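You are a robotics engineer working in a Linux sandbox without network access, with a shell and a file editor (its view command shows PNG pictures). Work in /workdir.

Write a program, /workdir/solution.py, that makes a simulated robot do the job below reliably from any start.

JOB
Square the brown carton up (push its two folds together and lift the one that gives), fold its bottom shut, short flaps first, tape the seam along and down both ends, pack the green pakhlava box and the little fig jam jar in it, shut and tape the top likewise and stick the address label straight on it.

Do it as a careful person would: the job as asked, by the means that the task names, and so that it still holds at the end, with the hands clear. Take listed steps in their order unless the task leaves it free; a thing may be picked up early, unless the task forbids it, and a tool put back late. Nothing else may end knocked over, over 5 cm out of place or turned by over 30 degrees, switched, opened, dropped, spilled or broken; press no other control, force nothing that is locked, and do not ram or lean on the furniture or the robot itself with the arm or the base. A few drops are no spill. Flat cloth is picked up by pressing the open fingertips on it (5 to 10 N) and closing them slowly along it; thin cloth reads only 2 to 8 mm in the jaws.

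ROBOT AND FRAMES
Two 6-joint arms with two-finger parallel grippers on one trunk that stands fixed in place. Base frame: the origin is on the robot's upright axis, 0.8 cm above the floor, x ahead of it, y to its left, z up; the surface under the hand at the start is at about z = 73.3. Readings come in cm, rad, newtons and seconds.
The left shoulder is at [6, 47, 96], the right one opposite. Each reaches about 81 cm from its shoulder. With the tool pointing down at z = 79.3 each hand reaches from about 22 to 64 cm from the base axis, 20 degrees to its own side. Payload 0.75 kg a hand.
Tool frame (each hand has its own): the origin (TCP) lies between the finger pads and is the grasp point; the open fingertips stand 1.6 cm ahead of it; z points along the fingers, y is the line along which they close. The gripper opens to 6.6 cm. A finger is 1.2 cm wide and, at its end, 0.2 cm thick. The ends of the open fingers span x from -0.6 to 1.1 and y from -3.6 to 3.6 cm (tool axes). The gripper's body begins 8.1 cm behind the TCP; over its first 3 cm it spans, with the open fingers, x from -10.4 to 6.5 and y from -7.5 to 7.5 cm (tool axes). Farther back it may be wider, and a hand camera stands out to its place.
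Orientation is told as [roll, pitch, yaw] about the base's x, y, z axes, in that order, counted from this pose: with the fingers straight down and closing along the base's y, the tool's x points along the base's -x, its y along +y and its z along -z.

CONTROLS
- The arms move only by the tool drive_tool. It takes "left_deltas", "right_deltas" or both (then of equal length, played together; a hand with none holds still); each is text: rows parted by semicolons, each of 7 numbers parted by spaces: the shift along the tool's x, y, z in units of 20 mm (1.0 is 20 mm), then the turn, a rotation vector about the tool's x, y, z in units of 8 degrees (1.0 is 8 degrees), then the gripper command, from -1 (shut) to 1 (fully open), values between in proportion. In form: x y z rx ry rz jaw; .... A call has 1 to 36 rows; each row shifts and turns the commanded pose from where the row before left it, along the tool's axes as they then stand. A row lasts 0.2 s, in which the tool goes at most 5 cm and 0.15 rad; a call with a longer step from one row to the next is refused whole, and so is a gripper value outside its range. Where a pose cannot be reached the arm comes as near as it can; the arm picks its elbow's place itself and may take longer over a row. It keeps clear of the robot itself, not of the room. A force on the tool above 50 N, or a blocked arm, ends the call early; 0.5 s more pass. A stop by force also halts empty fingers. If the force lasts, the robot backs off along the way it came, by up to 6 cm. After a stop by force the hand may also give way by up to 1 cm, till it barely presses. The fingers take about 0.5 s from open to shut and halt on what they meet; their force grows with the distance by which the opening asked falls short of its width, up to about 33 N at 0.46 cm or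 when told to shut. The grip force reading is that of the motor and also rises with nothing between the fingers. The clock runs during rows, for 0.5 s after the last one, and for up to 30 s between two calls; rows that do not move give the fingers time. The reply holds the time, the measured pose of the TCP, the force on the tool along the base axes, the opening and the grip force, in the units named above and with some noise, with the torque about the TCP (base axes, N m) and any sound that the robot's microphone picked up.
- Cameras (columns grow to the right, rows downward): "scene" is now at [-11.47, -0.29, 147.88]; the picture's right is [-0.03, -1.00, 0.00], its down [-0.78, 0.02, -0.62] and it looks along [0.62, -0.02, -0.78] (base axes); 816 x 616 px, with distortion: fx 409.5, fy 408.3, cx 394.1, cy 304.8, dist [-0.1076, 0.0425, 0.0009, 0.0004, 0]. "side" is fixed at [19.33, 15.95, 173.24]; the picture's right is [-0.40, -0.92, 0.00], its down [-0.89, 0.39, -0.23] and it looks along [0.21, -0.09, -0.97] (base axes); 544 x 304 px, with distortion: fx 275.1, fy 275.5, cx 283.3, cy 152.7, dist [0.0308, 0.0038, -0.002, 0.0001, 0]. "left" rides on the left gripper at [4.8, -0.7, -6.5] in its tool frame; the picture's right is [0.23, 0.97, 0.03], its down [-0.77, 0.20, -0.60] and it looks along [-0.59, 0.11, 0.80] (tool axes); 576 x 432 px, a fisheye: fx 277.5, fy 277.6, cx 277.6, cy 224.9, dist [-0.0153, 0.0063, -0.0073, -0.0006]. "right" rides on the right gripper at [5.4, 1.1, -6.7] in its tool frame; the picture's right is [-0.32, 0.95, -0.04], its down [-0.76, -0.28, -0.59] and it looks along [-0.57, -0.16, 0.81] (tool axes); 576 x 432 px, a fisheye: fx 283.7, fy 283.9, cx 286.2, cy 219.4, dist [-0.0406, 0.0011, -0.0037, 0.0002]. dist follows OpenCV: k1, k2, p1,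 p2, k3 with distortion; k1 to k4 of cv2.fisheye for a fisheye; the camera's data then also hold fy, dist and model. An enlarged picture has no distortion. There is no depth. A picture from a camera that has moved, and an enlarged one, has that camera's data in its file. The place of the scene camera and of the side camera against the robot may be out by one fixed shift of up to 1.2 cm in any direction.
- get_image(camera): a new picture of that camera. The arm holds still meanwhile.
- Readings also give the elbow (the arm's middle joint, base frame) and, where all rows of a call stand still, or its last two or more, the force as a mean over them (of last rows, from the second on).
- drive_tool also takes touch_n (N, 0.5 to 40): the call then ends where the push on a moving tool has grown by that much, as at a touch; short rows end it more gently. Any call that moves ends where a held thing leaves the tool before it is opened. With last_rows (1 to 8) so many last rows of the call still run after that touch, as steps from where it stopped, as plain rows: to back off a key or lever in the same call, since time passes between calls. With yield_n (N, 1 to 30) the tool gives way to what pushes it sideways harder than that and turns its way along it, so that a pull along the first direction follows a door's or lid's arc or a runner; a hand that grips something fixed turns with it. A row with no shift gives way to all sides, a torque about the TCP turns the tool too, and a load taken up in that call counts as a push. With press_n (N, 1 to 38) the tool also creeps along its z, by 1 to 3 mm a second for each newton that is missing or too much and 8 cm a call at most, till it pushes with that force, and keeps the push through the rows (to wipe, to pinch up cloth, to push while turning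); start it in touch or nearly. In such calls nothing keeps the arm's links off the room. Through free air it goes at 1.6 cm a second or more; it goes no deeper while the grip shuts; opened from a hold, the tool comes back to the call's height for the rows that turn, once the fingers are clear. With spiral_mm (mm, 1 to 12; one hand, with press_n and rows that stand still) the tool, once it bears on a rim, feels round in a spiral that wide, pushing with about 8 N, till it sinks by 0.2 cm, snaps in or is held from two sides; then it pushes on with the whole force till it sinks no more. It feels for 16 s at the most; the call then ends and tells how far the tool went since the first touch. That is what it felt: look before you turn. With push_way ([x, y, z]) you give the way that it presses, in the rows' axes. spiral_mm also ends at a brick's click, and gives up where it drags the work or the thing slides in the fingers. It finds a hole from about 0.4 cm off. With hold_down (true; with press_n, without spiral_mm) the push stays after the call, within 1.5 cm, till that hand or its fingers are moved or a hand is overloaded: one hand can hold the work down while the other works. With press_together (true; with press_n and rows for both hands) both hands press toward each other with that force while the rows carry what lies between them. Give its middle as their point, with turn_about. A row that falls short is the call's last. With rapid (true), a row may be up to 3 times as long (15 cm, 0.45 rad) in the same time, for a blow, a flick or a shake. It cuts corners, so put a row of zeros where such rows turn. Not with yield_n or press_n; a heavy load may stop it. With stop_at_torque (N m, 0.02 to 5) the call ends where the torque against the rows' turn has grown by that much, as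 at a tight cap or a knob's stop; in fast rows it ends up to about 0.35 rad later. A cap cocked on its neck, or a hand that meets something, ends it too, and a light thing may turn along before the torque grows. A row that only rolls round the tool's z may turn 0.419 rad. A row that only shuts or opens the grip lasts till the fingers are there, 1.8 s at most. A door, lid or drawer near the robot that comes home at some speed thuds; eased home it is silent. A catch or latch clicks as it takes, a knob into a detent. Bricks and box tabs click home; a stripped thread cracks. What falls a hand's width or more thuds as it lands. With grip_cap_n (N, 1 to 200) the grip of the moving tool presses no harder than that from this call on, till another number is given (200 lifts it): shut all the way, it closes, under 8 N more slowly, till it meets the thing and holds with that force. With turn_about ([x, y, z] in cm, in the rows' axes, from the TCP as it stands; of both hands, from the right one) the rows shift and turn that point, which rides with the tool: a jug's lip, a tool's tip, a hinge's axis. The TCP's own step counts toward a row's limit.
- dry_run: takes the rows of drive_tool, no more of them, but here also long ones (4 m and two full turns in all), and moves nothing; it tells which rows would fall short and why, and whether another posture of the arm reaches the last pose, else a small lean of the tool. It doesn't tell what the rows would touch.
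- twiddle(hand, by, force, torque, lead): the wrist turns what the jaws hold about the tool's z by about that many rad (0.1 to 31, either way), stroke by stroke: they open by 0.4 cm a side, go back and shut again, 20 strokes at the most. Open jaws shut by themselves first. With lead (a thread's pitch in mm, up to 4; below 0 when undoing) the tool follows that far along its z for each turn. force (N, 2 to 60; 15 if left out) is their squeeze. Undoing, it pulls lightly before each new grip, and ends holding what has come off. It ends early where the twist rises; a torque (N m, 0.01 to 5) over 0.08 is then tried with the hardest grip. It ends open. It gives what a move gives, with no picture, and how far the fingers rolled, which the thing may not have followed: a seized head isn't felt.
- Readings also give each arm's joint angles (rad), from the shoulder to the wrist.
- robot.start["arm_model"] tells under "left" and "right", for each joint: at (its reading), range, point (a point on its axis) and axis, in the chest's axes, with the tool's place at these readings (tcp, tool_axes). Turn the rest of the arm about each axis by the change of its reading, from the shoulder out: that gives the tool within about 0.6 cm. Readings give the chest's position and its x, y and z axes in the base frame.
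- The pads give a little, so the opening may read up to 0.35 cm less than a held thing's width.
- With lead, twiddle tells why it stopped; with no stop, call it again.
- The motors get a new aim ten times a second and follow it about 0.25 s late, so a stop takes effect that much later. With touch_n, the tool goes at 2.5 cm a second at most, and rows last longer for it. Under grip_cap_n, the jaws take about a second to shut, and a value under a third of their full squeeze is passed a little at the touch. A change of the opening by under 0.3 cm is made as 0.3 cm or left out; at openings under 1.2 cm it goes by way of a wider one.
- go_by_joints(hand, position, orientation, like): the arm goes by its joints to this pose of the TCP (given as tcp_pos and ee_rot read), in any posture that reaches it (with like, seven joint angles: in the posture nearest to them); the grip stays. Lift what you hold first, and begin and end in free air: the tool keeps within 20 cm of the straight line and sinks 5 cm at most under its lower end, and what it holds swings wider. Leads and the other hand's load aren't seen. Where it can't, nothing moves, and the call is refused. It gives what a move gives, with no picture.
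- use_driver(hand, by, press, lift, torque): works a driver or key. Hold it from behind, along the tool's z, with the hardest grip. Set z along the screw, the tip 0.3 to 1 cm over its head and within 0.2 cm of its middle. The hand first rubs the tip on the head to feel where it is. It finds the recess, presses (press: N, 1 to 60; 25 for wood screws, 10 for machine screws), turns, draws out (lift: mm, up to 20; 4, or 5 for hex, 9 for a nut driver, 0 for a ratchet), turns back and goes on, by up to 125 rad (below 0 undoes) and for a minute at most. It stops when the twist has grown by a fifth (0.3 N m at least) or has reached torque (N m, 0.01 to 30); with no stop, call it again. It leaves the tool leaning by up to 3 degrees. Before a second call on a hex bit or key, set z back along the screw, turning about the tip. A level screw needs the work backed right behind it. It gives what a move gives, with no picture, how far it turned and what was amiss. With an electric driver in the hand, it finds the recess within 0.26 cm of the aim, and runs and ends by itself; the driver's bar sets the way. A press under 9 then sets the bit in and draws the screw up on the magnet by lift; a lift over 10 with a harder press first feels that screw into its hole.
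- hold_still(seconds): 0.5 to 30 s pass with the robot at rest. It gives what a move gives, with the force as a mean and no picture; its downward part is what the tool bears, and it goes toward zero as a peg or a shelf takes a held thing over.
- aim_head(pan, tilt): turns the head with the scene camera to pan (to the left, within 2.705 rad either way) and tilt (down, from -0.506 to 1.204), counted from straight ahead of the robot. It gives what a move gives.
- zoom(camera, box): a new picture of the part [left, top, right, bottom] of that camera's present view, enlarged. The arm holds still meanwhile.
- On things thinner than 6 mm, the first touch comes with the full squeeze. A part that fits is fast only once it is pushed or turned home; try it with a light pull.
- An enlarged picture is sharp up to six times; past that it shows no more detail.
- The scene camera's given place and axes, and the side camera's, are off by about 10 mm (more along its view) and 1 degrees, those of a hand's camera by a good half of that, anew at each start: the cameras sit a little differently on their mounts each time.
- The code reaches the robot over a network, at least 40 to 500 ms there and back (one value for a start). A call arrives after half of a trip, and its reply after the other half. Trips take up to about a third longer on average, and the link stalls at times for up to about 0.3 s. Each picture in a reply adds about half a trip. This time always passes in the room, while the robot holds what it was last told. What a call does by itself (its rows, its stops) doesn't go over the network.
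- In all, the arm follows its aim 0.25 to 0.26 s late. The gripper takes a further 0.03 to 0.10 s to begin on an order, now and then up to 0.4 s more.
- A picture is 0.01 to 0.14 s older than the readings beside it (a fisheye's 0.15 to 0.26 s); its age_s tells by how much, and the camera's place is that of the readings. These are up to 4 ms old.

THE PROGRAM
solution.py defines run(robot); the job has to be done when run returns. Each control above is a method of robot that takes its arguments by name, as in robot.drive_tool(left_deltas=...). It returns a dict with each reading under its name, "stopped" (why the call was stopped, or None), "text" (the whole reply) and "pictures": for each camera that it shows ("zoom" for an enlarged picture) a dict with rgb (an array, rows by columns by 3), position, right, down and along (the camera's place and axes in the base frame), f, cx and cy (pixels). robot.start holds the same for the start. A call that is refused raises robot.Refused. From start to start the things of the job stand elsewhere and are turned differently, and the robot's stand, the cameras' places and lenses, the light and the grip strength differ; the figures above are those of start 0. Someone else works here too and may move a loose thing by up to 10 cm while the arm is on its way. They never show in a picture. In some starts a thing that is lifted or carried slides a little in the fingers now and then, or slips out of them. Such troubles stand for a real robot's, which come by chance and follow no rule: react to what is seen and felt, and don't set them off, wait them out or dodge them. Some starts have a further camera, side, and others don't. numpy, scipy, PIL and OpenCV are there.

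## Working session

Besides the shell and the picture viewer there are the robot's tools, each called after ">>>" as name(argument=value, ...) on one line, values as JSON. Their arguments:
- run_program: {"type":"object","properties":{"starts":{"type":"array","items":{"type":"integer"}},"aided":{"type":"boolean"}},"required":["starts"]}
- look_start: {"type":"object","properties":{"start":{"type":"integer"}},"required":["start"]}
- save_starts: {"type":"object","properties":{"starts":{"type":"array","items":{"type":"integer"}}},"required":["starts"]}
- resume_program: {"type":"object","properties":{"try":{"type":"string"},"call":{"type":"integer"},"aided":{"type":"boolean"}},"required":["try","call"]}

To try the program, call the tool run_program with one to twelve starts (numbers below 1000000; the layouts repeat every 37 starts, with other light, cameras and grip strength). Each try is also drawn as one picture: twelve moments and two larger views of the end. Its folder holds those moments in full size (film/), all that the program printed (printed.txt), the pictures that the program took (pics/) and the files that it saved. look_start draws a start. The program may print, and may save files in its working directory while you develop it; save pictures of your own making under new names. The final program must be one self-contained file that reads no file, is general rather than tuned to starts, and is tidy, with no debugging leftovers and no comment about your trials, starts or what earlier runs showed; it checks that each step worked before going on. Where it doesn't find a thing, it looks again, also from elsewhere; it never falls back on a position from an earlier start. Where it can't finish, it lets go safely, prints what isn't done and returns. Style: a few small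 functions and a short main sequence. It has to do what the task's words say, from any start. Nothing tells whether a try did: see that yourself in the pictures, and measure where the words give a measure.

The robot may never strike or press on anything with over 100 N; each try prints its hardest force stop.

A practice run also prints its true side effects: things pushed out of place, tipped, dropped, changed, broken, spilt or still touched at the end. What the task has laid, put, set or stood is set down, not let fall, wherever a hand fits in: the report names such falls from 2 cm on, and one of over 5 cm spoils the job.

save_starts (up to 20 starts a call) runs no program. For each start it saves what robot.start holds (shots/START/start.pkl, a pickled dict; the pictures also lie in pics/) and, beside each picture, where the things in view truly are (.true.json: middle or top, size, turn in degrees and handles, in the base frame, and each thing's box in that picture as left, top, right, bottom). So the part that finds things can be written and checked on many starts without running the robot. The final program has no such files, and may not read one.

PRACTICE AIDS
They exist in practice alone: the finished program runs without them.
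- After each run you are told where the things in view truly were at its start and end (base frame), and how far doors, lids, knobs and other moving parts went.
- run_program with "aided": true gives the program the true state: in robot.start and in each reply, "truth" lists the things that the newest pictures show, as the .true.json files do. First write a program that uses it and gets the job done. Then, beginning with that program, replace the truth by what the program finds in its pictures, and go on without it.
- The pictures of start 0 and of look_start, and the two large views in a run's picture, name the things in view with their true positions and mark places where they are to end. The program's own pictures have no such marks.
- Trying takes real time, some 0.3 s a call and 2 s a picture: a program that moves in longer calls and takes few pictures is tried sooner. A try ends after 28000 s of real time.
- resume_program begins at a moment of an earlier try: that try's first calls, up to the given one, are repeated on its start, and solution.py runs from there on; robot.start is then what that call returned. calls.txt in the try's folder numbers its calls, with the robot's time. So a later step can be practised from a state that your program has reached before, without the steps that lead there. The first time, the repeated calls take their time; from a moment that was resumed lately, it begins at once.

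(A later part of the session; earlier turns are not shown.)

```bash
cd /workdir && cat src/a_geometry.py src/b_arms.py src/c_things.py
```

```text
"""Erects, packs, tapes and labels a carton with two arms.

Lengths are in cm, angles in degrees, forces in newtons; poses are 4 x 4 matrices, alone or stacked.
A hand's pose is that of the point between its fingertips. A carton's frame has x along its
length, from the left hand's end to the right hand's, y away from the robot and z up.
"""
from collections import namedtuple
from contextlib import suppress

import cv2
import numpy as np
from numpy.linalg import inv, norm
from scipy.optimize import differential_evolution, least_squares, lsq_linear
from scipy.spatial.transform import Rotation


class Trouble(Exception):
    """A step did not come out as it should."""


class OutOfReach(Trouble):
    """An arm could not take a pose."""


# ------------------------------------------------------------------ geometry

X, Y, Z = range(3)


def sin(angle):
    return np.sin(np.radians(angle))


def cos(angle):
    return np.cos(np.radians(angle))


def atan(y, x):
    return np.degrees(np.arctan2(y, x))


def wrap(angle, period=360):
    return (angle + period / 2) % period - period / 2


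def shift(x=0.0, y=0.0, z=0.0):
    offset = np.stack(np.broadcast_arrays(x, y, z), -1)
    frame = np.tile(np.eye(4), offset.shape[:-1] + (1, 1))
    frame[..., :3, 3] = offset
    return frame


def spin(axis, angle):
    frame, i, j = np.tile(np.eye(4), np.shape(angle) + (1, 1)), (axis + 1) % 3, (axis + 2) % 3
    frame[..., i, i] = frame[..., j, j] = cos(angle)
    frame[..., j, i], frame[..., i, j] = sin(angle), -sin(angle)
    return frame


def spot(x, y, z, yaw):
    return shift(x, y, z) @ spin(Z, yaw)


def aim(x, y, z, bearing, dip, roll=0):
    """A hand at (x, y, z) that points along the bearing and down by dip, its camera underneath."""
    return spot(x, y, z, bearing) @ spin(Y, 90 + np.asarray(dip)) @ spin(Z, roll)


def place(frame):
    return frame[..., :3, 3]


def yaw_of(frame):
    return atan(frame[..., 1, 0], frame[..., 0, 0])


def carried(frame, points):
    return np.asarray(points, float) @ np.swapaxes(frame[..., :3, :3], -1, -2) + frame[..., None, :3, 3]


def difference(goal, frame):
    """Shift and rotation vector, in base axes, that take frame to goal."""
    turn = Rotation.from_matrix(goal[..., :3, :3] @ np.swapaxes(frame[..., :3, :3], -1, -2))
    return np.concatenate([place(goal) - place(frame), turn.as_rotvec(degrees=True)], -1)


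def moved(frame, step):
    result = shift(*step[:3]) @ frame
    result[:3, :3] = Rotation.from_rotvec(step[3:], degrees=True).as_matrix() @ frame[:3, :3]
    return result


def grid(*axes):
    return [values.ravel() for values in np.meshgrid(*axes)]


def corners(size):
    return np.column_stack(grid((-0.5, 0.5), (-0.5, 0.5), (0, 1))) * size


def drum(radius, bottom, top):
    angles, heights = grid(np.arange(0, 360, 15), (bottom, top))
    return np.column_stack([radius * cos(angles), radius * sin(angles), heights])


Block = namedtuple("Block", "frame size")  # stands on its frame's origin


def clearance(balls, blocks):
    """The least gap between balls (x, y, z, radius) and blocks."""
    least = np.full(balls.shape[:-2], np.inf)
    for frame, size in blocks:
        beyond = abs(carried(inv(frame @ shift(z=size[2] / 2)), balls[..., :3])) - np.divide(size, 2)
        gaps = norm(np.maximum(beyond, 0), axis=-1) + np.minimum(beyond.max(-1), 0) - balls[..., 3]
        least = np.minimum(least, gaps.min(-1))
    return least


def balls_at(frame, balls):
    centres = carried(frame, balls[:, :3])
    return np.concatenate([centres, np.broadcast_to(balls[:, 3:], centres.shape[:-1] + (1,))], -1)


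# ------------------------------------------------------------------ the arms' build

HANDS = LEFT, RIGHT = "left", "right"
SIDES = {LEFT: 1, RIGHT: -1}
SHOULDER = {LEFT: shift(6, 47, 96), RIGHT: shift(6, -47, 96)}
JOINT_SIGNS = {LEFT: np.array([-1, 1, 1, -1, 1, -1]), RIGHT: np.ones(6)}
LOWEST, HIGHEST = np.array([[-165, -95, 40, -166, -97, -166], [165, 62, 168, 166, 118, 166]])
STRIDE = 8  # the most that a joint turns in one row
UPPER_ARM, ELBOW_OFFSET, FOREARM = 30, 5.955, 30
WRIST_TO_TIPS, TIPS_TO_TCP = shift(0.35, 0, 21.52), shift(-0.35, 0, -1.55)
STIFFNESS = np.radians([70, 265, 227, 78, 45, 10.4])  # N m for each degree
SAG = np.array([0, 0.15, 0.155, 0.57, 0.29, 0])  # degrees for each N m of weight
FRICTION = np.array([0.115, 0.17, 0.17, 0.115, 0.23, 0.14])
LOAD_FRICTION = np.array([0, 0.08, 0.08, 0.23, 0, 0])
PLATFORM = Block(shift(-12), (60, 140, 83.3))
BODY = [Block(shift(6, 47), (20, 20, 100)), Block(shift(6, -47), (20, 20, 100)), Block(shift(-18), (20, 30, 160))]
HAND_BALLS = np.array(
    [(x, y, -10, 1.3) for x in (-1.2, 0.6) for y in (-6.2, -3.7, -1.2, 1.2, 3.7, 6.2)]
    + [(5, 0, -9.6, 1.1), (-8.5, 0, -13.6, 2.9), (-1.3, 0, -13, 2.9), (-0.3, 0, -17, 3), (-0.3, 0, -21.5, 3.4)])


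def hand_balls(jaw):
    fingers = [(0, side * (jaw / 2 + 0.2 * radius), -depth, radius)
               for side in (-1, 1) for depth, radius in ((0.5, 0.5), (2, 1), (4, 1.7), (6.5, 2.4))]
    return np.vstack([fingers, HAND_BALLS])


def links(hand, joints):
    """The frames of the elbow, the wrist and the fingertips."""
    q = np.moveaxis(joints, -1, 0)
    elbow = SHOULDER[hand] @ spin(Z, q[0]) @ spin(Y, q[1]) @ shift(ELBOW_OFFSET, 0, UPPER_ARM)
    wrist = elbow @ spin(Y, q[2]) @ shift(z=FOREARM)
    return elbow, wrist, wrist @ spin(Z, q[3]) @ spin(Y, q[4]) @ spin(Z, q[5]) @ WRIST_TO_TIPS


def postures(hand, pose):
    """Both sets of joint angles for a pose, and the room that each has to spare, roughly in cm."""
    x, y, z = np.moveaxis(place(inv(SHOULDER[hand]) @ pose @ inv(WRIST_TO_TIPS)), -1, 0)
    upper, kink, span = np.hypot(UPPER_ARM, ELBOW_OFFSET), atan(ELBOW_OFFSET, UPPER_ARM), norm([x, y, z], axis=0)
    bend = np.degrees(np.arccos(np.clip((span ** 2 - upper ** 2 - FOREARM ** 2) / (2 * upper * FOREARM), -1, 1)))
    lean = atan(np.hypot(x, y), z) - atan(FOREARM * sin(bend), upper + FOREARM * cos(bend))
    w = spin(Y, -lean - bend) @ spin(Z, -atan(y, x)) @ pose
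    one = np.stack([atan(y, x), lean - kink, bend + kink, atan(w[..., 1, 2], w[..., 0, 2]),
                    atan(norm(w[..., :2, 2], axis=-1), w[..., 2, 2]), atan(w[..., 2, 1], -w[..., 2, 0])], -1)
    both = np.stack([one, wrap(one * [1, 1, 1, 1, -1, 1] + [0, 0, 0, 180, 0, 180])])
    room = np.minimum(both - LOWEST, HIGHEST - both)[..., [1, 3, 4, 5]].min(-1) / 2
    return both, np.minimum(room, np.minimum(59 - span, span - 16))


def jacobian(hand, joints, point=np.eye(4)):
    poses = links(hand, joints + 0.01 * np.eye(7, 6))[2] @ point
    return poses[6], difference(poses[:6], poses[6]).T / 0.01


def past_straight_wrist(before, after):
    """The least change to the joints by which a row has the wrist straight neither halfway nor at its end."""
    bend = next(bend for bend in (0, 0.4, -0.4, 0.8, -0.8, 1.3, -1.3) if min(abs(after[4] + bend), abs(before[4] + after[4] + bend) / 2) > 0.39)
    return bend * np.eye(6)[4]


def weight_torques(hand, joints, load):
    elbow, wrist, tips = (place(frame)[:, 2] for frame in links(hand, joints + 0.01 * np.eye(7, 6)))
    energy = 0.0981 * (0.7 * elbow + 0.92 * wrist + (0.28 + load) * tips)
    return (energy[:6] - energy[6]) / np.radians(0.01)


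# ------------------------------------------------------------------ moving the arms

Way = namedtuple("Way", "poses jaw push", defaults=(None, 0))  # jaw: opening; push: force in base axes
Load = namedtuple("Load", "name thing grip mass balls nose", defaults=[np.eye(4)])  # grip, nose: in the thing's frame
NO_LOAD = Load(None, None, np.eye(4), 0, np.empty((0, 4)))
ROW_TIME, ROWS_PER_CALL, WIDE_OPEN = 0.2, 36, 6.6


class Arm:
    """One arm: what it was last told, and how to tell it more."""

    def __init__(self, hand, reply):
        self.hand, self.load = hand, NO_LOAD
        self.zeros = np.zeros(6)  # what the joints' readings are out by
        self.read(reply)
        self.jaw = self.opening
        self.start_anew()

    def read(self, reply):
        self.measured = np.degrees(np.delete(reply[f"{self.hand}_joint angles"], 2)) * JOINT_SIGNS[self.hand] + self.zeros
        self.at = links(self.hand, self.measured)[2]
        self.opening, self.force = reply[f"{self.hand}_gripper_width"], reply[f"{self.hand}_ft_force"]

    @property
    def nose(self):
        """Where the hand, or what it holds, meets the work; in the hand's frame."""
        return inv(self.load.grip) @ self.load.nose

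    def tcp(self, joints):
        """The pose that the robot reads at these joint angles."""
        return links(self.hand, joints - self.zeros)[2] @ TIPS_TO_TCP

    def start_anew(self, lead=0):
        self.pose, self.joints, self.lead, self.sent = self.at, self.measured, lead, self.tcp(self.measured + lead)
        self.push, self.trend, self.adrift = np.zeros(3), np.zeros(6), True

    def balls(self, joints, jaw):
        _, wrist, tips = links(self.hand, joints)
        forearm = np.array([(0, 0, -depth, 4) for depth in range(5, 31, 5)])
        return np.concatenate([balls_at(tips, hand_balls(jaw)), balls_at(wrist, forearm),
                               balls_at(tips @ inv(self.load.grip), self.load.balls)], -2)

    def follow(self, pose, before):
        """Joint angles within a stride of those before. Where these can't give the pose, the hand leans about its nose."""
        lowest = LOWEST + np.array([0, 0, 20, 0, 0, 0]) * self.load.mass  # a loaded arm should not stretch
        weights, joints = np.array([1, 1, 1, 0.07, 0.07, 0.07]), np.clip(before, lowest, HIGHEST)
        bounds = np.clip([joints - STRIDE, joints + STRIDE], lowest, HIGHEST)
        for _ in range(3):
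            now, slopes = jacobian(self.hand, joints, self.nose)
            terms = np.vstack([slopes * weights[:, None], 0.003 * np.eye(6)])
            wanted = np.concatenate([difference(pose @ self.nose, now) * weights, 0.003 * (before - joints)])
            joints = joints + lsq_linear(terms, wanted, bounds - joints, "bvls").x
        return joints

    def row(self, joints, jaw, push):
        """The row that leads to these joint angles, allowing for sag, friction and the wanted push."""
        self.trend, before = np.clip(self.trend + (joints - self.joints) / 0.17, -1, 1), self.joints + self.lead
        self.joints, self.jaw, self.push = joints, jaw, push
        self.pose, slopes = links(self.hand, joints)[2], jacobian(self.hand, joints, self.nose)[1]
        weight = weight_torques(self.hand, joints, self.load.mass)
        lead = weight * SAG + self.trend * (FRICTION + abs(weight) * LOAD_FRICTION)
        lead += np.degrees(push @ slopes[:3]) / 100 / STIFFNESS
        self.lead = lead + past_straight_wrist(before - self.zeros, joints + lead - self.zeros)
        step = difference(inv(self.sent) @ self.tcp(joints + self.lead), np.eye(4))
        step = np.round(step / max(1, norm(step[:3]) / 4.9, norm(step[3:]) / 8.5), 3)
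        self.sent = self.sent @ moved(np.eye(4), step)
        return " ".join(f"{value:.6f}" for value in (*step[:3] / 2, *step[3:] / 8, np.clip(2 * jaw / WIDE_OPEN - 1, -1, 1)))

    def posture_for(self, poses):
        """Joint angles for the first of the poses from which the others are followed best."""
        between = [moved(a, part * difference(b, a)) for a, b in zip(poses, poses[1:]) for part in np.arange(0, 1, 0.2)]
        both, room = postures(self.hand, np.array([*between, poses[-1]]))
        turning = abs(np.diff(both, axis=1)).sum((1, 2)) + abs(both[:, 0] - self.joints).sum(1) / 2
        joints = both[np.argmin(turning + abs(both[:, 0, [3, 5]]).sum(1) - 400 * np.minimum(room, 0).mean(1)), 0]
        for _ in range(3):
            joints = self.follow(poses[0], joints)
        return joints

    def route(self, goal, jaw, blocks, other):
        """A path of joint angles to the goal, straight or by one waypoint, clear of blocks and the other arm."""
        spread = np.linspace(0, 1, 300)[:, None] ** 0.5 * [25, 25, 25, 50, 40, 50]
        vias = (self.joints + goal) / 2 + np.random.default_rng(0).normal(size=spread.shape) * spread
        best = None
        for batch in np.split(np.clip(vias, LOWEST, HIGHEST), [1, 60, 120, 180, 240]):
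            paths = np.concatenate([np.linspace(self.joints, batch, 16)[:-1], np.linspace(batch, goal, 16)])
            balls = self.balls(paths, jaw)
            gaps = np.minimum(clearance(balls, blocks), gap_between(balls, other))
            gone, left = (norm(balls - balls[end], axis=-1).max(-1) for end in (0, -1))
            wanted = np.minimum(3, np.minimum(gaps[0] + gone / 8, gaps[-1] + left / 8) - 0.5)
            lack = np.maximum(wanted - gaps, 0).max(0)
            costs = 300 * lack + norm(np.diff(balls, axis=0), axis=-1).max(-1).sum(0)
            pick = costs.argmin()
            if best is None or costs[pick] < best[0]:
                best = costs[pick], lack[pick], paths[:, pick]
            if best[1] < 0.1:
                break
        if best[1] > 2:
            raise Trouble(f"the {self.hand} arm finds no free way")
        return best[2]

    def paced(self, path):
        """The path at one set of joint angles for each row."""
        poses = links(self.hand, path)[2]
        steps = difference(poses[1:], poses[:-1])
        rows = np.max([abs(np.diff(path, axis=0)).max(1) / STRIDE, norm(steps[:, :3], axis=1) / 4,
                       norm(steps[:, 3:], axis=1) / 7.5], 0) * (1.4 if self.load.name else 1)
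        clock = np.cumsum([0, *rows])
        ticks = np.linspace(0, clock[-1], int(clock[-1]) + 2)[1:]
        return np.column_stack([np.interp(ticks, clock, joint) for joint in path.T])


def gap_between(balls, others):
    a, b = balls[..., :, None, :], others[..., None, :, :]
    return (norm(a[..., :3] - b[..., :3], axis=-1) - a[..., 3] - b[..., 3]).min((-1, -2))


def padded(values, length):
    return [values[min(i, len(values) - 1)] for i in range(length)]


class Arms(dict):
    """Both arms, by hand."""

    def __init__(self, robot):
        super().__init__({hand: Arm(hand, robot.start) for hand in HANDS})
        self.robot, self.snaps = robot, 0  # snaps: how often that sound was heard

    def call(self, control, **arguments):
        reply = getattr(self.robot, control)(**arguments)
        self.snaps += "snap" in reply["text"]
        halted = reply["stopped"] or "out of reach" in reply["text"]
        for arm in self.values():
            arm.read(reply)
            if halted:
                arm.start_anew(0 if reply["stopped"] else arm.lead)
        if halted:
            raise Trouble(reply["stopped"]) if reply["stopped"] else OutOfReach("a pose was out of reach")

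    def play(self, tracks, **options):
        length = max(map(len, tracks.values()))
        for first in range(0, length, ROWS_PER_CALL):
            rows = {f"{hand}_deltas": ";".join(self[hand].row(*state) for state in padded(track, length)[first:][:ROWS_PER_CALL])
                    for hand, track in tracks.items()}
            self.call("drive_tool", **rows, **options)

    def spaced(self, ways, speed):
        """For each row along the ways, each hand's pose, opening and push."""
        stops = {}
        for hand, way in ways.items():
            arm, poses = self[hand], np.reshape(way.poses, (-1, 4, 4))
            jaws = np.broadcast_to(arm.jaw if way.jaw is None else way.jaw, len(poses))
            stops[hand] = [(arm.pose, arm.jaw, arm.push), *zip(poses, jaws, np.broadcast_to(way.push, (len(poses), 3)))]
        length = max(map(len, stops.values()))
        for i in range(length - 1):
            legs = {hand: padded(stops[hand], length)[i:i + 2] for hand in ways}
            steps = {hand: difference(end[0], begin[0]) for hand, (begin, end) in legs.items()}
            seconds = max(max(norm(step[:3]) / speed, norm(step[3:]) / min(5 * speed, 34)) for step in steps.values())
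            for part in np.linspace(0, 1, int(seconds / ROW_TIME) + 2)[1:]:
                yield {hand: (moved(begin[0], part * steps[hand]), *(a + part * (b - a) for a, b in zip(begin[1:], end[1:])))
                       for hand, (begin, end) in legs.items()}

    def glide(self, ways, speed=8):
        """Moves the hands in step and in straight lines through the poses of their ways."""
        joints = {hand: self[hand].follow(self[hand].pose, self[hand].measured) for hand in ways}
        tracks = {hand: [] for hand in ways}
        for goals in self.spaced(ways, speed):
            for _ in range(20):
                before = dict(joints)
                for hand, (pose, jaw, push) in goals.items():
                    joints[hand] = self[hand].follow(pose, before[hand])
                    tracks[hand].append((joints[hand], jaw, push))
                if all(abs(joints[hand] - before[hand]).max() < STRIDE - 0.01 for hand in ways):
                    break
            for hand in ways:
                if norm(place((links(hand, joints[hand])[2] - goals[hand][0]) @ self[hand].nose)) > 1:
                    raise OutOfReach(f"the work is out of the {hand} hand's reach")
        self.play(tracks)

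    def move(self, hand, poses, jaw=None, push=0, speed=8):
        self.glide({hand: Way(poses, jaw, push)}, speed)

    def insist(self, ways):
        """Goes pose by pose against a resistance, each time aiming farther by what was missing."""
        leads = {hand: place(self[hand].pose - self[hand].at) for hand in ways}
        for i in range(max(len(way.poses) for way in ways.values())):
            goals = {hand: way.poses[min(i, len(way.poses) - 1)] for hand, way in ways.items()}
            self.glide({hand: Way(shift(*leads[hand]) @ goals[hand]) for hand in ways}, speed=5)
            for hand in ways:
                if place(self[hand].at - self[hand].pose)[Z] > 2.1:
                    raise Trouble(f"something jams under the {hand} hand")
                lead = leads[hand] + place(goals[hand] - self[hand].at)
                leads[hand] = lead / max(1, norm(lead) / 4)

    def travel(self, ways, blocks):
        """Takes the hands through free air to the first poses of their ways."""
        standing = {hand: arm.balls(arm.joints, arm.jaw) for hand, arm in self.items()}
        tracks = {}
        for hand, way in ways.items():
            arm, other = self[hand], RIGHT if hand == LEFT else LEFT
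            jaw = arm.jaw if way.jaw is None else way.jaw
            goal = arm.posture_for(np.reshape(way.poses, (-1, 4, 4)))
            path = arm.paced(arm.route(goal, max(jaw, arm.jaw), blocks, standing[other]))
            tracks[hand] = [(joints, width, np.zeros(3)) for joints, width in zip(path, np.linspace(arm.jaw, jaw, len(path) + 1)[1:])]
            standing[hand] = arm.balls(goal, jaw)
        length = max(map(len, tracks.values()))
        sweeps = [self[hand].balls(np.array([state[0] for state in padded(track, length)]), WIDE_OPEN) for hand, track in tracks.items()]
        together = len(sweeps) == 1 or gap_between(*sweeps).min() > 2
        for group in [tracks] if together else [dict([item]) for item in tracks.items()]:
            self.sweep(group)
        for hand in ways:
            if self[hand].adrift or abs(self[hand].measured - self[hand].joints).max() > 60 or norm(place(self[hand].pose - self[hand].at)) > 1:
                self.settle(self[hand])

    def sweep(self, tracks):
        """Plays tracks through free air. Rows may fail where a wrist is straight; that place is passed by the joints."""
        try:
            self.play(tracks)
        except OutOfReach:
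            hand, track = max(tracks.items(), key=lambda item: len(item[1]))
            reached = norm(difference(links(hand, np.array([state[0] for state in track]))[2], self[hand].at), axis=1).argmin()
            tracks = {hand: track[reached + 2:] or track[-1:] for hand, track in tracks.items()}
            for hand, track in tracks.items():
                self[hand].row(*track[0])
                self.settle(self[hand])
            self.play(tracks)

    def settle(self, arm):
        """In free air: gives the robot the arm's pose and posture outright, for the rows to count from."""
        arm.sent, arm.lead, arm.adrift = arm.tcp(arm.joints), 0, False
        angles = Rotation.from_matrix((arm.sent @ spin(Y, 180))[:3, :3]).as_euler("xyz")
        self.call("go_by_joints", hand=arm.hand, position=place(arm.sent).tolist(), orientation=angles.tolist(),
                  like=np.insert(np.radians(arm.joints) * JOINT_SIGNS[arm.hand], 2, 0).tolist())
        self.move(arm.hand, arm.pose)

    def grip(self, hand, jaw, force=200):
        """Opens or shuts the fingers and returns the opening that they come to."""
        arm = self[hand]
        self.play({hand: [(arm.joints, jaw, arm.push)] * 3}, grip_cap_n=force)
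        return arm.opening

    def wait(self, seconds):
        self.call("hold_still", seconds=seconds)


# ------------------------------------------------------------------ the things of the job

BOX, JAR, GUN, LABEL, CARTON = "green pakhlava box", "little fig jam jar", "red tape gun", "address label", "brown carton"
SIZES = {BOX: (12, 5.5, 3.35), JAR: (4.5, 4.5, 5), GUN: (30.7, 12.5, 5.8), LABEL: (7.6, 11.4, 0)}  # the jar's is its lid's width
LONG, SHORT, WALL, FLAP, CARD = 22, 15, 10.1, 7.7, 0.4  # the carton's inner sizes
END, SIDE, FOLD = LONG / 2 + CARD, SHORT / 2 + CARD, (LONG + SHORT) / 2
BOTTOM_NEAR, BOTTOM_UP, TOP_NEAR, TOP_UP = range(1, 5)  # the carton's stances, a quarter turn apart
MIDDLE_HEIGHT = {BOTTOM_NEAR: SIDE, BOTTOM_UP: WALL / 2 + FLAP + 0.1, TOP_NEAR: SIDE, TOP_UP: WALL / 2 + 0.2}
BOTTOM, TOP = range(2)
SHORT_FLAPS, LONG_FLAPS = slice(0, 2), slice(2, 4)  # of an end's left, right, far and near flap
ROLLER = shift(14.15, -5.05, 2.9)  # in the frame of the gun as it lies, x from its handle forward
GUN_PARTS = [Block(shift(-8.9, -1.75), (13, 2.4, 4.7)), Block(shift(3.55, 0.65), (11, 7.5, 5.8)),
             Block(shift(3.55, 0.65), (7.5, 11, 5.8)), Block(shift(12, -3.5), (7, 6, 5.8))]
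GUN_BALLS = np.array([(-13.5, -1.75, 2.9, 2.2), (-9.5, -1.75, 2.9, 2.2), (13.5, -4.3, 2.9, 2.9)]
                     + [(3.55 + 3 * cos(angle), 0.65 + 3 * sin(angle), 2.9, 2.9) for angle in range(0, 360, 60)])
# The red handle and hub, then the roll and the roller with the blade.
GUN_OUTLINE = [corners((12.7, 1.9, 3.2)) + (-8.95, -1.8, 1.3), drum(3.7, 5.3, 5.4) + (3.55, 0.65, 0),
               drum(5.5, 0.5, 5.3) + (3.55, 0.65, 0), np.vstack([drum(1.2, 0.5, 5.3) + (14.15, -5.05, 0), drum(0.1, 0.5, 5.3) + (12.5, -2.7, 0)])]
GUN_PLATE = [(-4, -3.6, 0), (-4, 2.1, 0), (6.6, 2, 0), (14.6, -5.1, 0), (13.9, -6.1, 0)]
GUN_ON_EDGE = shift(z=4.4) @ spin(Y, -6.5) @ spin(X, 90)  # from the line on the table over which its plate then stands
FEEDER = Block(shift(0, 2.6, -7.5), (12, 11.8, 7.5))  # in the frame of the label
FEEDER_OUTLINE = corners((11.7, 10.8, 7.5)) + (0, 3, -7.5)


def carton_parts(stance, angle, flaps):
    """The corners of the carton's body and of each flap, from the table under its middle; angle is that between its walls."""
    lean, depth = SHORT / 2 * cos(angle), SHORT / 2 * sin(angle)
    middle = shift(z=depth + CARD if stance % 2 else MIDDLE_HEIGHT[stance]) @ spin(X, -90 * stance)
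    walls = middle @ spot([-LONG / 2, LONG / 2, -lean, lean], [0, 0, depth, -depth], 0, [270 - angle, 90 - angle, 90, -90])
    sheets = np.array([corners((CARD, width, 1)) + (CARD / 2, 0, 0) for width in (SHORT, SHORT, LONG, LONG)])
    parts = [np.vstack(carried(walls, (sheets - (0, 0, 0.5)) * (1, 1, WALL)))]
    for end, angles in ((-1, flaps[BOTTOM, [0, 1, 3, 2]]), (1, flaps[TOP])):
        hinges = walls @ shift(z=end * (WALL / 2 - np.array([CARD, CARD, 0, 0]))) @ spin(Y, -end * angles)
        parts += list(carried(hinges, sheets * (1, 0.96, end * FLAP)))
    return parts


class Job:
    """The robot and all that is known of the work."""

    def __init__(self, robot):
        self.robot, self.arms = robot, Arms(robot)
        self.table = 74  # to within a cm or two, until it is measured
        self.grey = self.edge = None  # the table's colour and near edge
        self.lens, self.mount = None, np.eye(4)  # the scene camera, and its true place against the stated one
        self.things, self.limits = {}, []
        self.carton, self.stance, self.angle, self.flaps = None, BOTTOM_NEAR, 2, np.zeros((2, 4))
        self.work_spot = self.pack_spot = self.gun_home = None
        self.failures = 0  # of the present step

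    @property
    def rim(self):
        """The carton's frame at the upper edge of its walls."""
        return self.carton @ shift(z=MIDDLE_HEIGHT[self.stance] + WALL / 2)

    @property
    def flat(self):
        """The frame that the lying carton would have if it sank flat."""
        return self.carton @ shift(SHORT / 2 * (1 - cos(self.angle)))

    @property
    def upper_end(self):
        return TOP if self.stance == TOP_UP else BOTTOM

    @property
    def upper_flaps(self):
        return self.flaps[self.upper_end]

    def blocks(self, *names):
        found = []
        for name in names:
            if name == CARTON and self.carton is not None:
                extent = abs(np.vstack(carton_parts(self.stance, self.angle, self.flaps))).max(0)
                found.append(Block(self.carton, extent * (2, 2, 1)))
            elif name in self.things:
                thing = self.things[name]
                parts = {GUN: GUN_PARTS, LABEL: [FEEDER, Block(shift(), thing.size)]}.get(name, [Block(shift(), thing.size)])
                found += [Block(thing.frame @ part.frame, part.size) for part in parts]
        return found

    def travel(self, ways):
        room = [Block(shift(), (300, 300, self.table)), PLATFORM, *BODY, *self.limits]
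        self.arms.travel(ways, room + self.blocks(CARTON, *self.things))

    def park(self, *hands):
        self.travel({hand: Way(aim(42, 34 * SIDES[hand] - 4, self.table + 32, -20 * SIDES[hand], 45)) for hand in hands or HANDS})
```

```bash
cd /workdir && cat src/d_vision.py; ls runs/123_start134 | head -30
```

```text
# ------------------------------------------------------------------ pictures

Picture = namedtuple("Picture", "rgb frame focus centre grey")  # grey: the table's colour
# Colours: the least and the most hue, saturation and brightness, all against the table's.
BROWN, RED = ((20, 0.17, -1.3), (85, 0.62, 0.4)), ((-35, 0.5, -1.2), (30, 3, 0.7))
GREEN, YELLOW = ((110, 0.25, -1.7), (180, 3, 0.4)), ((63, 0.55, -1), (100, 3, 0.6))
DARK, WARM = ((-180, 0, -5), (180, 0.5, -0.38)), ((-35, 0.22, -1.2), (85, 3, 0.7))
FINGER = np.array([(side * x, y, -depth) for depth, x, thickness in ((0, 0.5, 0.1), (0.3, 0.6, 0.11), (5.7, 2.4, 1.9))
                   for side in (-1, 1) for y in (0, thickness)])


def camera_frame(shot):
    return np.vstack([np.transpose([shot[key] for key in ("right", "down", "along", "position")]), [0, 0, 0, 1]])


def blur(image, sigma):
    return cv2.GaussianBlur(np.float32(image), (0, 0), sigma)


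def look(job, point, half):
    """An enlarged picture from the scene camera, about 2 * half wide at the point."""
    lens, (x, y, depth) = job.lens, carried(inv(camera_frame(job.lens) @ job.mount), [point])[0]
    middle = np.array([x, y]) / depth * lens["f"] * (1 + lens["dist"][0] * (x * x + y * y) / depth ** 2)
    size = np.array(lens["rgb"].shape[1::-1]) - 1
    reach = np.minimum(half * lens["f"] / depth * np.array([1, 0.75]), size / 2)
    middle = np.clip(middle + (lens["cx"], lens["cy"]), reach, size - reach)
    shot = job.robot.zoom(camera="scene", box=[int(edge) for edge in (*middle - reach, *middle + reach)])["pictures"]["zoom"]
    return Picture(blur(shot["rgb"], 1), camera_frame(shot) @ job.mount, shot["f"], (shot["cx"], shot["cy"]), job.grey)


def look_at(job, name):
    frame, size = job.blocks(CARTON)[0] if name == CARTON else job.things[name]
    return look(job, place(frame @ shift(z=size[Z] / 2)), 19 if max(size) < 20 else 32)


def overview(job):
    return look(job, (45, -10, job.table), 72)


def look_by_hand(job, hand):
    """An enlarged picture from a hand's camera, whose place is corrected by where the fingertips show."""
    arm, shot = job.arms[hand], job.robot.zoom(camera=hand, box=[96, 16, 480, 304])["pictures"]["zoom"]
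    rgb, frame = blur(shot["rgb"], 1), arm.at @ TIPS_TO_TCP @ inv(arm.tcp(arm.measured)) @ camera_frame(shot)
    picture, errors = Picture(rgb, frame, shot["f"], (shot["cx"], shot["cy"]), table_colour(rgb)), []
    for tip, pixel in see_fingertips(picture, arm, 25):
        known, ray = place(arm.at @ shift(*tip) - frame), rays(picture, pixel)
        errors.append(known - ray * (known @ ray) / (ray @ ray))
    return picture._replace(frame=shift(*np.mean(errors, 0)) @ frame) if errors else picture


def seen_from(frame, picture):
    return picture._replace(frame=inv(frame) @ picture.frame)


def project(picture, points):
    view = (np.asarray(points) - place(picture.frame)) @ picture.frame[:3, :3]
    return view[..., :2] / np.maximum(view[..., 2:], 1) * picture.focus + picture.centre


def rays(picture, pixels):
    return np.insert((pixels - np.array(picture.centre)) / picture.focus, 2, 1, axis=-1) @ picture.frame[:3, :3].T


def level_with(picture, pixel, height):
    """The point at that height which the pixel shows."""
    ray = rays(picture, pixel)
    return place(picture.frame) + ray * (height - place(picture.frame)[Z]) / ray[Z]


def colours_at(picture, xs, ys, zs):
    pixels = np.clip(project(picture, np.column_stack(grid(xs, ys, zs))), 0, np.array(picture.rgb.shape[1::-1]) - 1)
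    return picture.rgb[tuple(np.int32(pixels).T[::-1])]


def table_colour(colours):
    return np.median(colours[colours.min(-1) >= np.median(colours.min(-1))], 0)


def tints(picture):
    red, green, blue = np.moveaxis(np.log((picture.rgb + 4) / (picture.grey + 4)), -1, 0)
    return np.dstack([atan(green - blue, red - green), np.hypot(green - blue, red - green), np.max([red, green, blue], 0)])


def evidence(job, picture, colour):
    """1 where the picture shows the colour, -1 where it is plain, and near 0 where the colour could be hidden."""
    tint = tints(picture)
    plain = (tint[..., 1] < 0.17) * np.interp(tint[..., 2], [-0.9, -0.5], [0, 1])
    across = np.cross(place(job.edge - picture.frame), job.edge[:3, Y])
    over_table = rays(picture, np.dstack(np.indices(plain.shape)[::-1])) @ across > 0
    return np.float32(np.where(cv2.inRange(tint, *np.array(colour)) * over_table, 1, -np.maximum(plain, 0.1)))


def silhouette(picture, parts, holes=()):
    """Where the picture would show these convex parts."""
    canvas = np.zeros(picture.rgb.shape[:2], np.float32)
    for i, part in enumerate([*parts, *holes]):
        cv2.fillConvexPoly(canvas, cv2.convexHull(np.int32(project(picture, part) * 16)), float(i < len(parts)), shift=4)
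    return canvas


def match(image, shape, pixel, offset, size, sigma, reach):
    """How far the shape's outline around the pixel is shifted in the image, and its contrast there."""
    edges = cv2.getRectSubPix(blur(shape, sigma) - blur(shape, 2 * sigma), (size, size), pixel.tolist())
    edges *= np.outer(np.hanning(size), np.hanning(size)) ** 0.5
    edges /= np.where(edges > 0, edges[edges > 0].sum(), -edges[edges < 0].sum()) + 1e-3
    contrast = cv2.matchTemplate(cv2.getRectSubPix(image, (size + 2 * reach,) * 2, (pixel + offset).tolist()), edges, cv2.TM_CCORR)
    return offset + np.subtract(cv2.minMaxLoc(contrast)[3], reach), contrast.max()


def best_fit(signs, shape_for, spans):
    """The changes, each within its span, with which the shape best covers the evidence."""
    def cost(shares):
        return 100 * shares @ shares - np.sum(shape_for(*shares * spans) * signs)

    return spans * differential_evolution(cost, [(-1, 1)] * len(spans), x0=np.zeros(len(spans)), popsize=6, maxiter=40,
                                          recombination=0.9, tol=0, polish=False, seed=0).x


def see_fingertips(picture, arm, reach):
    """Each open fingertip that shows clearly within so many pixels of its place: that place in the hand, and its pixel."""
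    dark = -np.log(np.clip(picture.rgb.max(2), 60, 130))
    fingers = silhouette(seen_from(arm.at, picture), [(FINGER + (0, arm.opening / 2, 0)) * (1, side, 1) for side in (-1, 1)])
    rough, _ = match(dark, fingers, project(picture, place(arm.at)), 0, 341, 4, reach)
    for tip in np.array([(0, side * (arm.opening / 2 + 0.05), 0) for side in (-1, 1)]):
        pixel = project(picture, place(arm.at @ shift(*tip)))
        offset, contrast = match(dark, fingers, pixel, rough, 51, 1, 22)
        if contrast > 0.25:
            yield tip, pixel + offset


# ------------------------------------------------------------------ finding things

# outline: gives the parts that have the thing's colour, and the holes in them, for values near one of the guesses
Model = namedtuple("Model", "name frame outline guesses spans")
# The colour that tells a thing (the label by its feeder), how far to either side its turn is sought, and the least contrast.
LOOKS = {CARTON: (BROWN, 45, 0.7), GUN: (RED, 180, 0.68), BOX: (GREEN, 90, 1), JAR: (YELLOW, 0, 1), LABEL: (DARK, 60, 1)}


def carton_model(job, stance):
    def outline(angle, *upper_flaps):
        flaps = job.flaps.copy()
        flaps[job.upper_end] = upper_flaps
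        return carton_parts(stance, max(angle, 2), flaps), []

    angles = range(2, 91, 22) if stance == BOTTOM_NEAR else [job.angle]
    spans = [15 * (job.flaps[BOTTOM].min() < 30)] + [0 if stance % 2 else 14] * 4
    return Model(CARTON, job.carton, outline, [(angle, *job.upper_flaps) for angle in angles], spans)


def thing_model(job, name, leeway):
    def outline(width, height):
        size = job.things[name].size * (width, width, height)
        if name == LABEL:
            return [FEEDER_OUTLINE], [corners(size)]
        return {GUN: GUN_OUTLINE[:2], BOX: [corners(size)], JAR: [drum(0.5, 0.79, 1.12) * size[X]]}[name], []

    return Model(name, job.things[name].frame, outline, [(1, 1)], [leeway, leeway * (name == BOX)])


def locate(job, picture, model):
    """Seeks a thing all over the picture. Returns the contrast along its outline, its frame and the outline's values."""
    def shape(frame, values):
        return silhouette(seen_from(frame, picture), *model.outline(*values))

    def at_pixel(turn, values):
        middle = np.vstack(model.outline(*values)[0]).mean(0)
        height = job.table + middle[Z] + FEEDER.size[Z] * (model.name == LABEL)
        return spot(*level_with(picture, pixel, height), yaw_of(model.frame) + turn) @ shift(*-middle), values

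    def changed(x, y, yaw, *changes):
        return rough[0] @ spot(x, y, 0, yaw), np.add(rough[1], changes)

    colour, turns, _ = LOOKS[model.name]
    signs, pixel = evidence(job, picture, colour), np.array(picture.rgb.shape[1::-1]) / 2
    options = [(turn, values) for turn in range(-turns, turns + 1, 15) for values in model.guesses]
    for reach in (380, 50):
        scale = picture.focus / max(norm(place(at_pixel(*options[0])[0] - picture.frame)), 10)
        found = [(*match(signs, shape(*at_pixel(*option)), pixel, 0, 701, 0.6 * scale, reach), option) for option in options]
        offset, _, option = max(found, key=lambda result: result[1] - abs(result[2][0]) / 1500)
        pixel = pixel + offset
    rough = at_pixel(*option)
    frame, values = changed(*best_fit(signs, lambda *changes: shape(*changed(*changes)), [1.5, 1.5, min(turns, 14), *model.spans]))
    return match(signs, shape(frame, values), pixel, 0, 901, 0.2 * scale, 0)[1], frame, values


def views(job, model):
    """Pictures in which to seek a thing: as the arms stand, with the arms out of the way, and from a hand above it."""
    hand = LEFT if place(model.frame)[Y] > 0 else RIGHT
    yield look_at(job, model.name)
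    if model.name in (BOX, JAR) and norm(place(job.arms[hand].at - model.frame)) < 20:
        yield look_by_hand(job, hand)
    job.park()
    yield overview(job)
    job.travel({hand: Way(spot(*place(model.frame), -25 * SIDES[hand]) @ aim(-9, 0, 20, 0, 90), WIDE_OPEN)})
    yield look_by_hand(job, hand)


def find(job, name, leeway=0):
    """Takes note of where the thing now is and returns its frame; leeway is how much its size may be out by."""
    model = carton_model(job, job.stance) if name == CARTON else thing_model(job, name, leeway)
    for picture in views(job, model):
        contrast, frame, values = locate(job, picture, model)
        if contrast > LOOKS[name][2]:
            if name == CARTON:
                job.carton, job.angle = frame, max(values[0], 2)
            else:
                job.things[name] = Block(frame, job.things[name].size * values[[0, 0, 1]])
            return frame
    raise Trouble(f"the {name} is not to be seen")


def find_stance(job, *stances):
    picture = look_at(job, CARTON)
    job.stance = max(stances, key=lambda stance: locate(job, picture, carton_model(job, stance))[0])
    find(job, CARTON)


def find_table(job):
    """Takes note of the table's colour and its near edge."""
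    def edge(x, yaw):
        return spot(26 + x, -5, job.table, yaw)

    def top(x, yaw):
        return silhouette(picture, [[*carried(edge(x, yaw), [(0, -45, 0), (0, 45, 0)]), (50, -50, job.table), (50, 40, job.table)]])

    picture = overview(job)
    job.grey = table_colour(colours_at(picture, np.arange(33, 67), np.arange(-60, 50), job.table))
    job.edge = edge(*best_fit(np.sign(tints(picture._replace(grey=job.grey))[..., 2] + 0.45), top, [11, 12]))


def find_gun_on_edge(job):
    """The frame on the table under the tape gun if it stands on its edge, else None."""
    handle, hub, plate = (carried(GUN_ON_EDGE, part) for part in (GUN_OUTLINE[0], GUN_OUTLINE[1] - (0, 0, 5), GUN_PLATE))
    lying = thing_model(job, GUN, 0)
    for picture in views(job, lying):
        flat = locate(job, picture, lying)[0]
        upright, frame, _ = locate(job, picture, lying._replace(outline=lambda *_: ([handle, hub], [plate])))
        if max(flat, upright) > LOOKS[GUN][2]:
            return frame if upright > flat else None
    raise Trouble(f"the {GUN} is not to be seen")


def find_gun_in_hand(job, slide, droop):
    """Takes note of how the gun has slid and drooped between the pads, by that much at most."""
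    def slid(x, z, turn):
        return arm.at @ shift(x, 0, z - 1.5) @ spin(Y, turn) @ shift(z=1.5) @ inv(arm.load.grip)

    def shape(*changes):
        return silhouette(seen_from(slid(*changes), picture), GUN_OUTLINE)

    arm = job.arms[RIGHT]
    picture = look(job, place(slid(0, 0, 0)), 23)
    arm.load = arm.load._replace(grip=inv(slid(*best_fit(evidence(job, picture, WARM), shape, [slide, slide, droop]))) @ arm.at)


def roller_beside_seam(job):
    """How far the roller runs beside the seam on the carton's top, by its black end; 0 if that does not show."""
    arm, half_width = job.arms[RIGHT], place(ROLLER)[Z]
    end = inv(job.rim) @ arm.at @ arm.nose @ shift(z=half_width)
    picture = seen_from(job.rim, look(job, place(job.rim @ end), 17))
    pixel, dark = project(picture, place(end)), -np.log(np.clip(picture.rgb / job.grey, 0.15, 0.5))[..., 0]
    offset, contrast = match(dark, silhouette(seen_from(end, picture), [drum(1.2, 0, 0)]), pixel, 0, 151, 5, 70)
    return level_with(picture, pixel + offset, 1.35)[Y] + half_width if contrast > 0.7 else 0


# ------------------------------------------------------------------ checking the work


def confirm_flaps(job, which, angle):
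    """Takes note of the angle that upper flaps were bent to, unless one of them still shows where it stood."""
    before = job.flaps.copy()
    job.upper_flaps[which] = angle
    find(job, CARTON)
    picture = look_at(job, CARTON)
    signs, picture = evidence(job, picture, BROWN), seen_from(job.carton, picture)
    covered = silhouette(picture, carton_parts(job.stance, job.angle, job.flaps))
    for part in carton_parts(job.stance, job.angle, before):
        if np.sum(signs[silhouette(picture, [part]) > covered] - 0.5) > 400:
            job.flaps = before
            raise Trouble("a flap did not stay as it was bent")


def clear_view(job):
    """A picture of the carton with the arms out of the way."""
    job.park()
    find(job, CARTON)
    return look_at(job, CARTON)


def is_spread(job):
    picture = clear_view(job)
    spread, upright = (silhouette(seen_from(job.carton, picture), carton_parts(job.stance, job.angle, flaps))
                       for flaps in (job.flaps, np.maximum(job.flaps, 0)))
    return np.sum((spread - upright) * evidence(job, picture, BROWN)) > 0


def is_packed(job, name):
    picture = clear_view(job)
    opening = silhouette(seen_from(job.rim, picture), [corners((LONG, SHORT, 0))])
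    return blur(opening * evidence(job, picture, LOOKS[name][0]) > 0, 10).max() > 0.45


def shows_tape(picture, xs, zs):
    """Whether the seam's line is redder there than the card to either side of it."""
    near, middle, far = (np.log(np.median(colours_at(picture, xs, y + np.linspace(-0.8, 0.8, 9), zs), 0) + 4) for y in (-4.8, 0, 4.8))
    return (middle - (near + far) / 2) @ (2, -1, 0) > 0.08


def check_tape(job):
    """The scene camera sees the seam and the left end wall, the right hand's camera the right one."""
    job.park(LEFT)
    find(job, CARTON)
    scene = seen_from(job.rim, look_at(job, CARTON))
    job.travel({RIGHT: Way(job.rim @ aim(END + 7, -5, 1, 130, 22, -90), WIDE_OPEN)})
    if not all(shows_tape(scene, (x - 0.3, x, x + 0.3), 0.2) for x in range(-10, 11, 2)):
        raise Trouble("the tape does not cover the seam")
    ends = {-END: scene, END: seen_from(job.rim, look_by_hand(job, RIGHT))}
    if not all(shows_tape(picture, x, (z - 0.3, z, z + 0.3)) for x, picture in ends.items() for z in (-1.5, -3)):
        raise Trouble("the tape does not run down both ends")


def feeder_is_bare(job):
    picture = look_at(job, LABEL)
    bed = silhouette(seen_from(job.things[LABEL].frame, picture), [corners((6, 2, 0)) - (0, 0.8, 0)])
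    return np.average(evidence(job, picture, DARK), weights=bed) > -0.4


def check_label(job, seat):
    def shape(x, y, yaw):
        return silhouette(seen_from(seat @ spot(x, y, 0, yaw), picture), [corners(SIZES[LABEL])])

    picture = clear_view(job)
    picture = seen_from(job.rim, picture)
    card = np.median(colours_at(picture, range(-8, 9), (-4.5, -5.5), 0), 0)
    white = np.sign(picture.rgb - 1.3 * card)[..., 2] * silhouette(picture, [corners((2 * END, 2 * SIDE, CARD))])
    x, y, yaw = best_fit(white, shape, [4, 4, 30])
    if np.average(white, weights=shape(x, y, yaw)) < 0.4:
        raise Trouble("the label does not lie on the carton")
    if abs(yaw) > 8:
        raise Trouble("the label is askew")


at_aside.pkl
at_back.pkl
at_bfar.pkl
at_blong.pkl
at_bnear.pkl
at_box.pkl
at_bshort.pkl
at_btape.pkl
at_jar.pkl
at_label.pkl
at_lay.pkl
at_press.pkl
at_ready.pkl
at_room.pkl
at_slide.pkl
at_spread.pkl
at_square.pkl
at_survey.pkl
at_t1.pkl
at_t2.pkl
at_t3.pkl
at_tfar.pkl
at_tlong.pkl
at_tnear.pkl
at_tshort.pkl
at_ttape.pkl
calls.txt
film
film.png
log.txt
```

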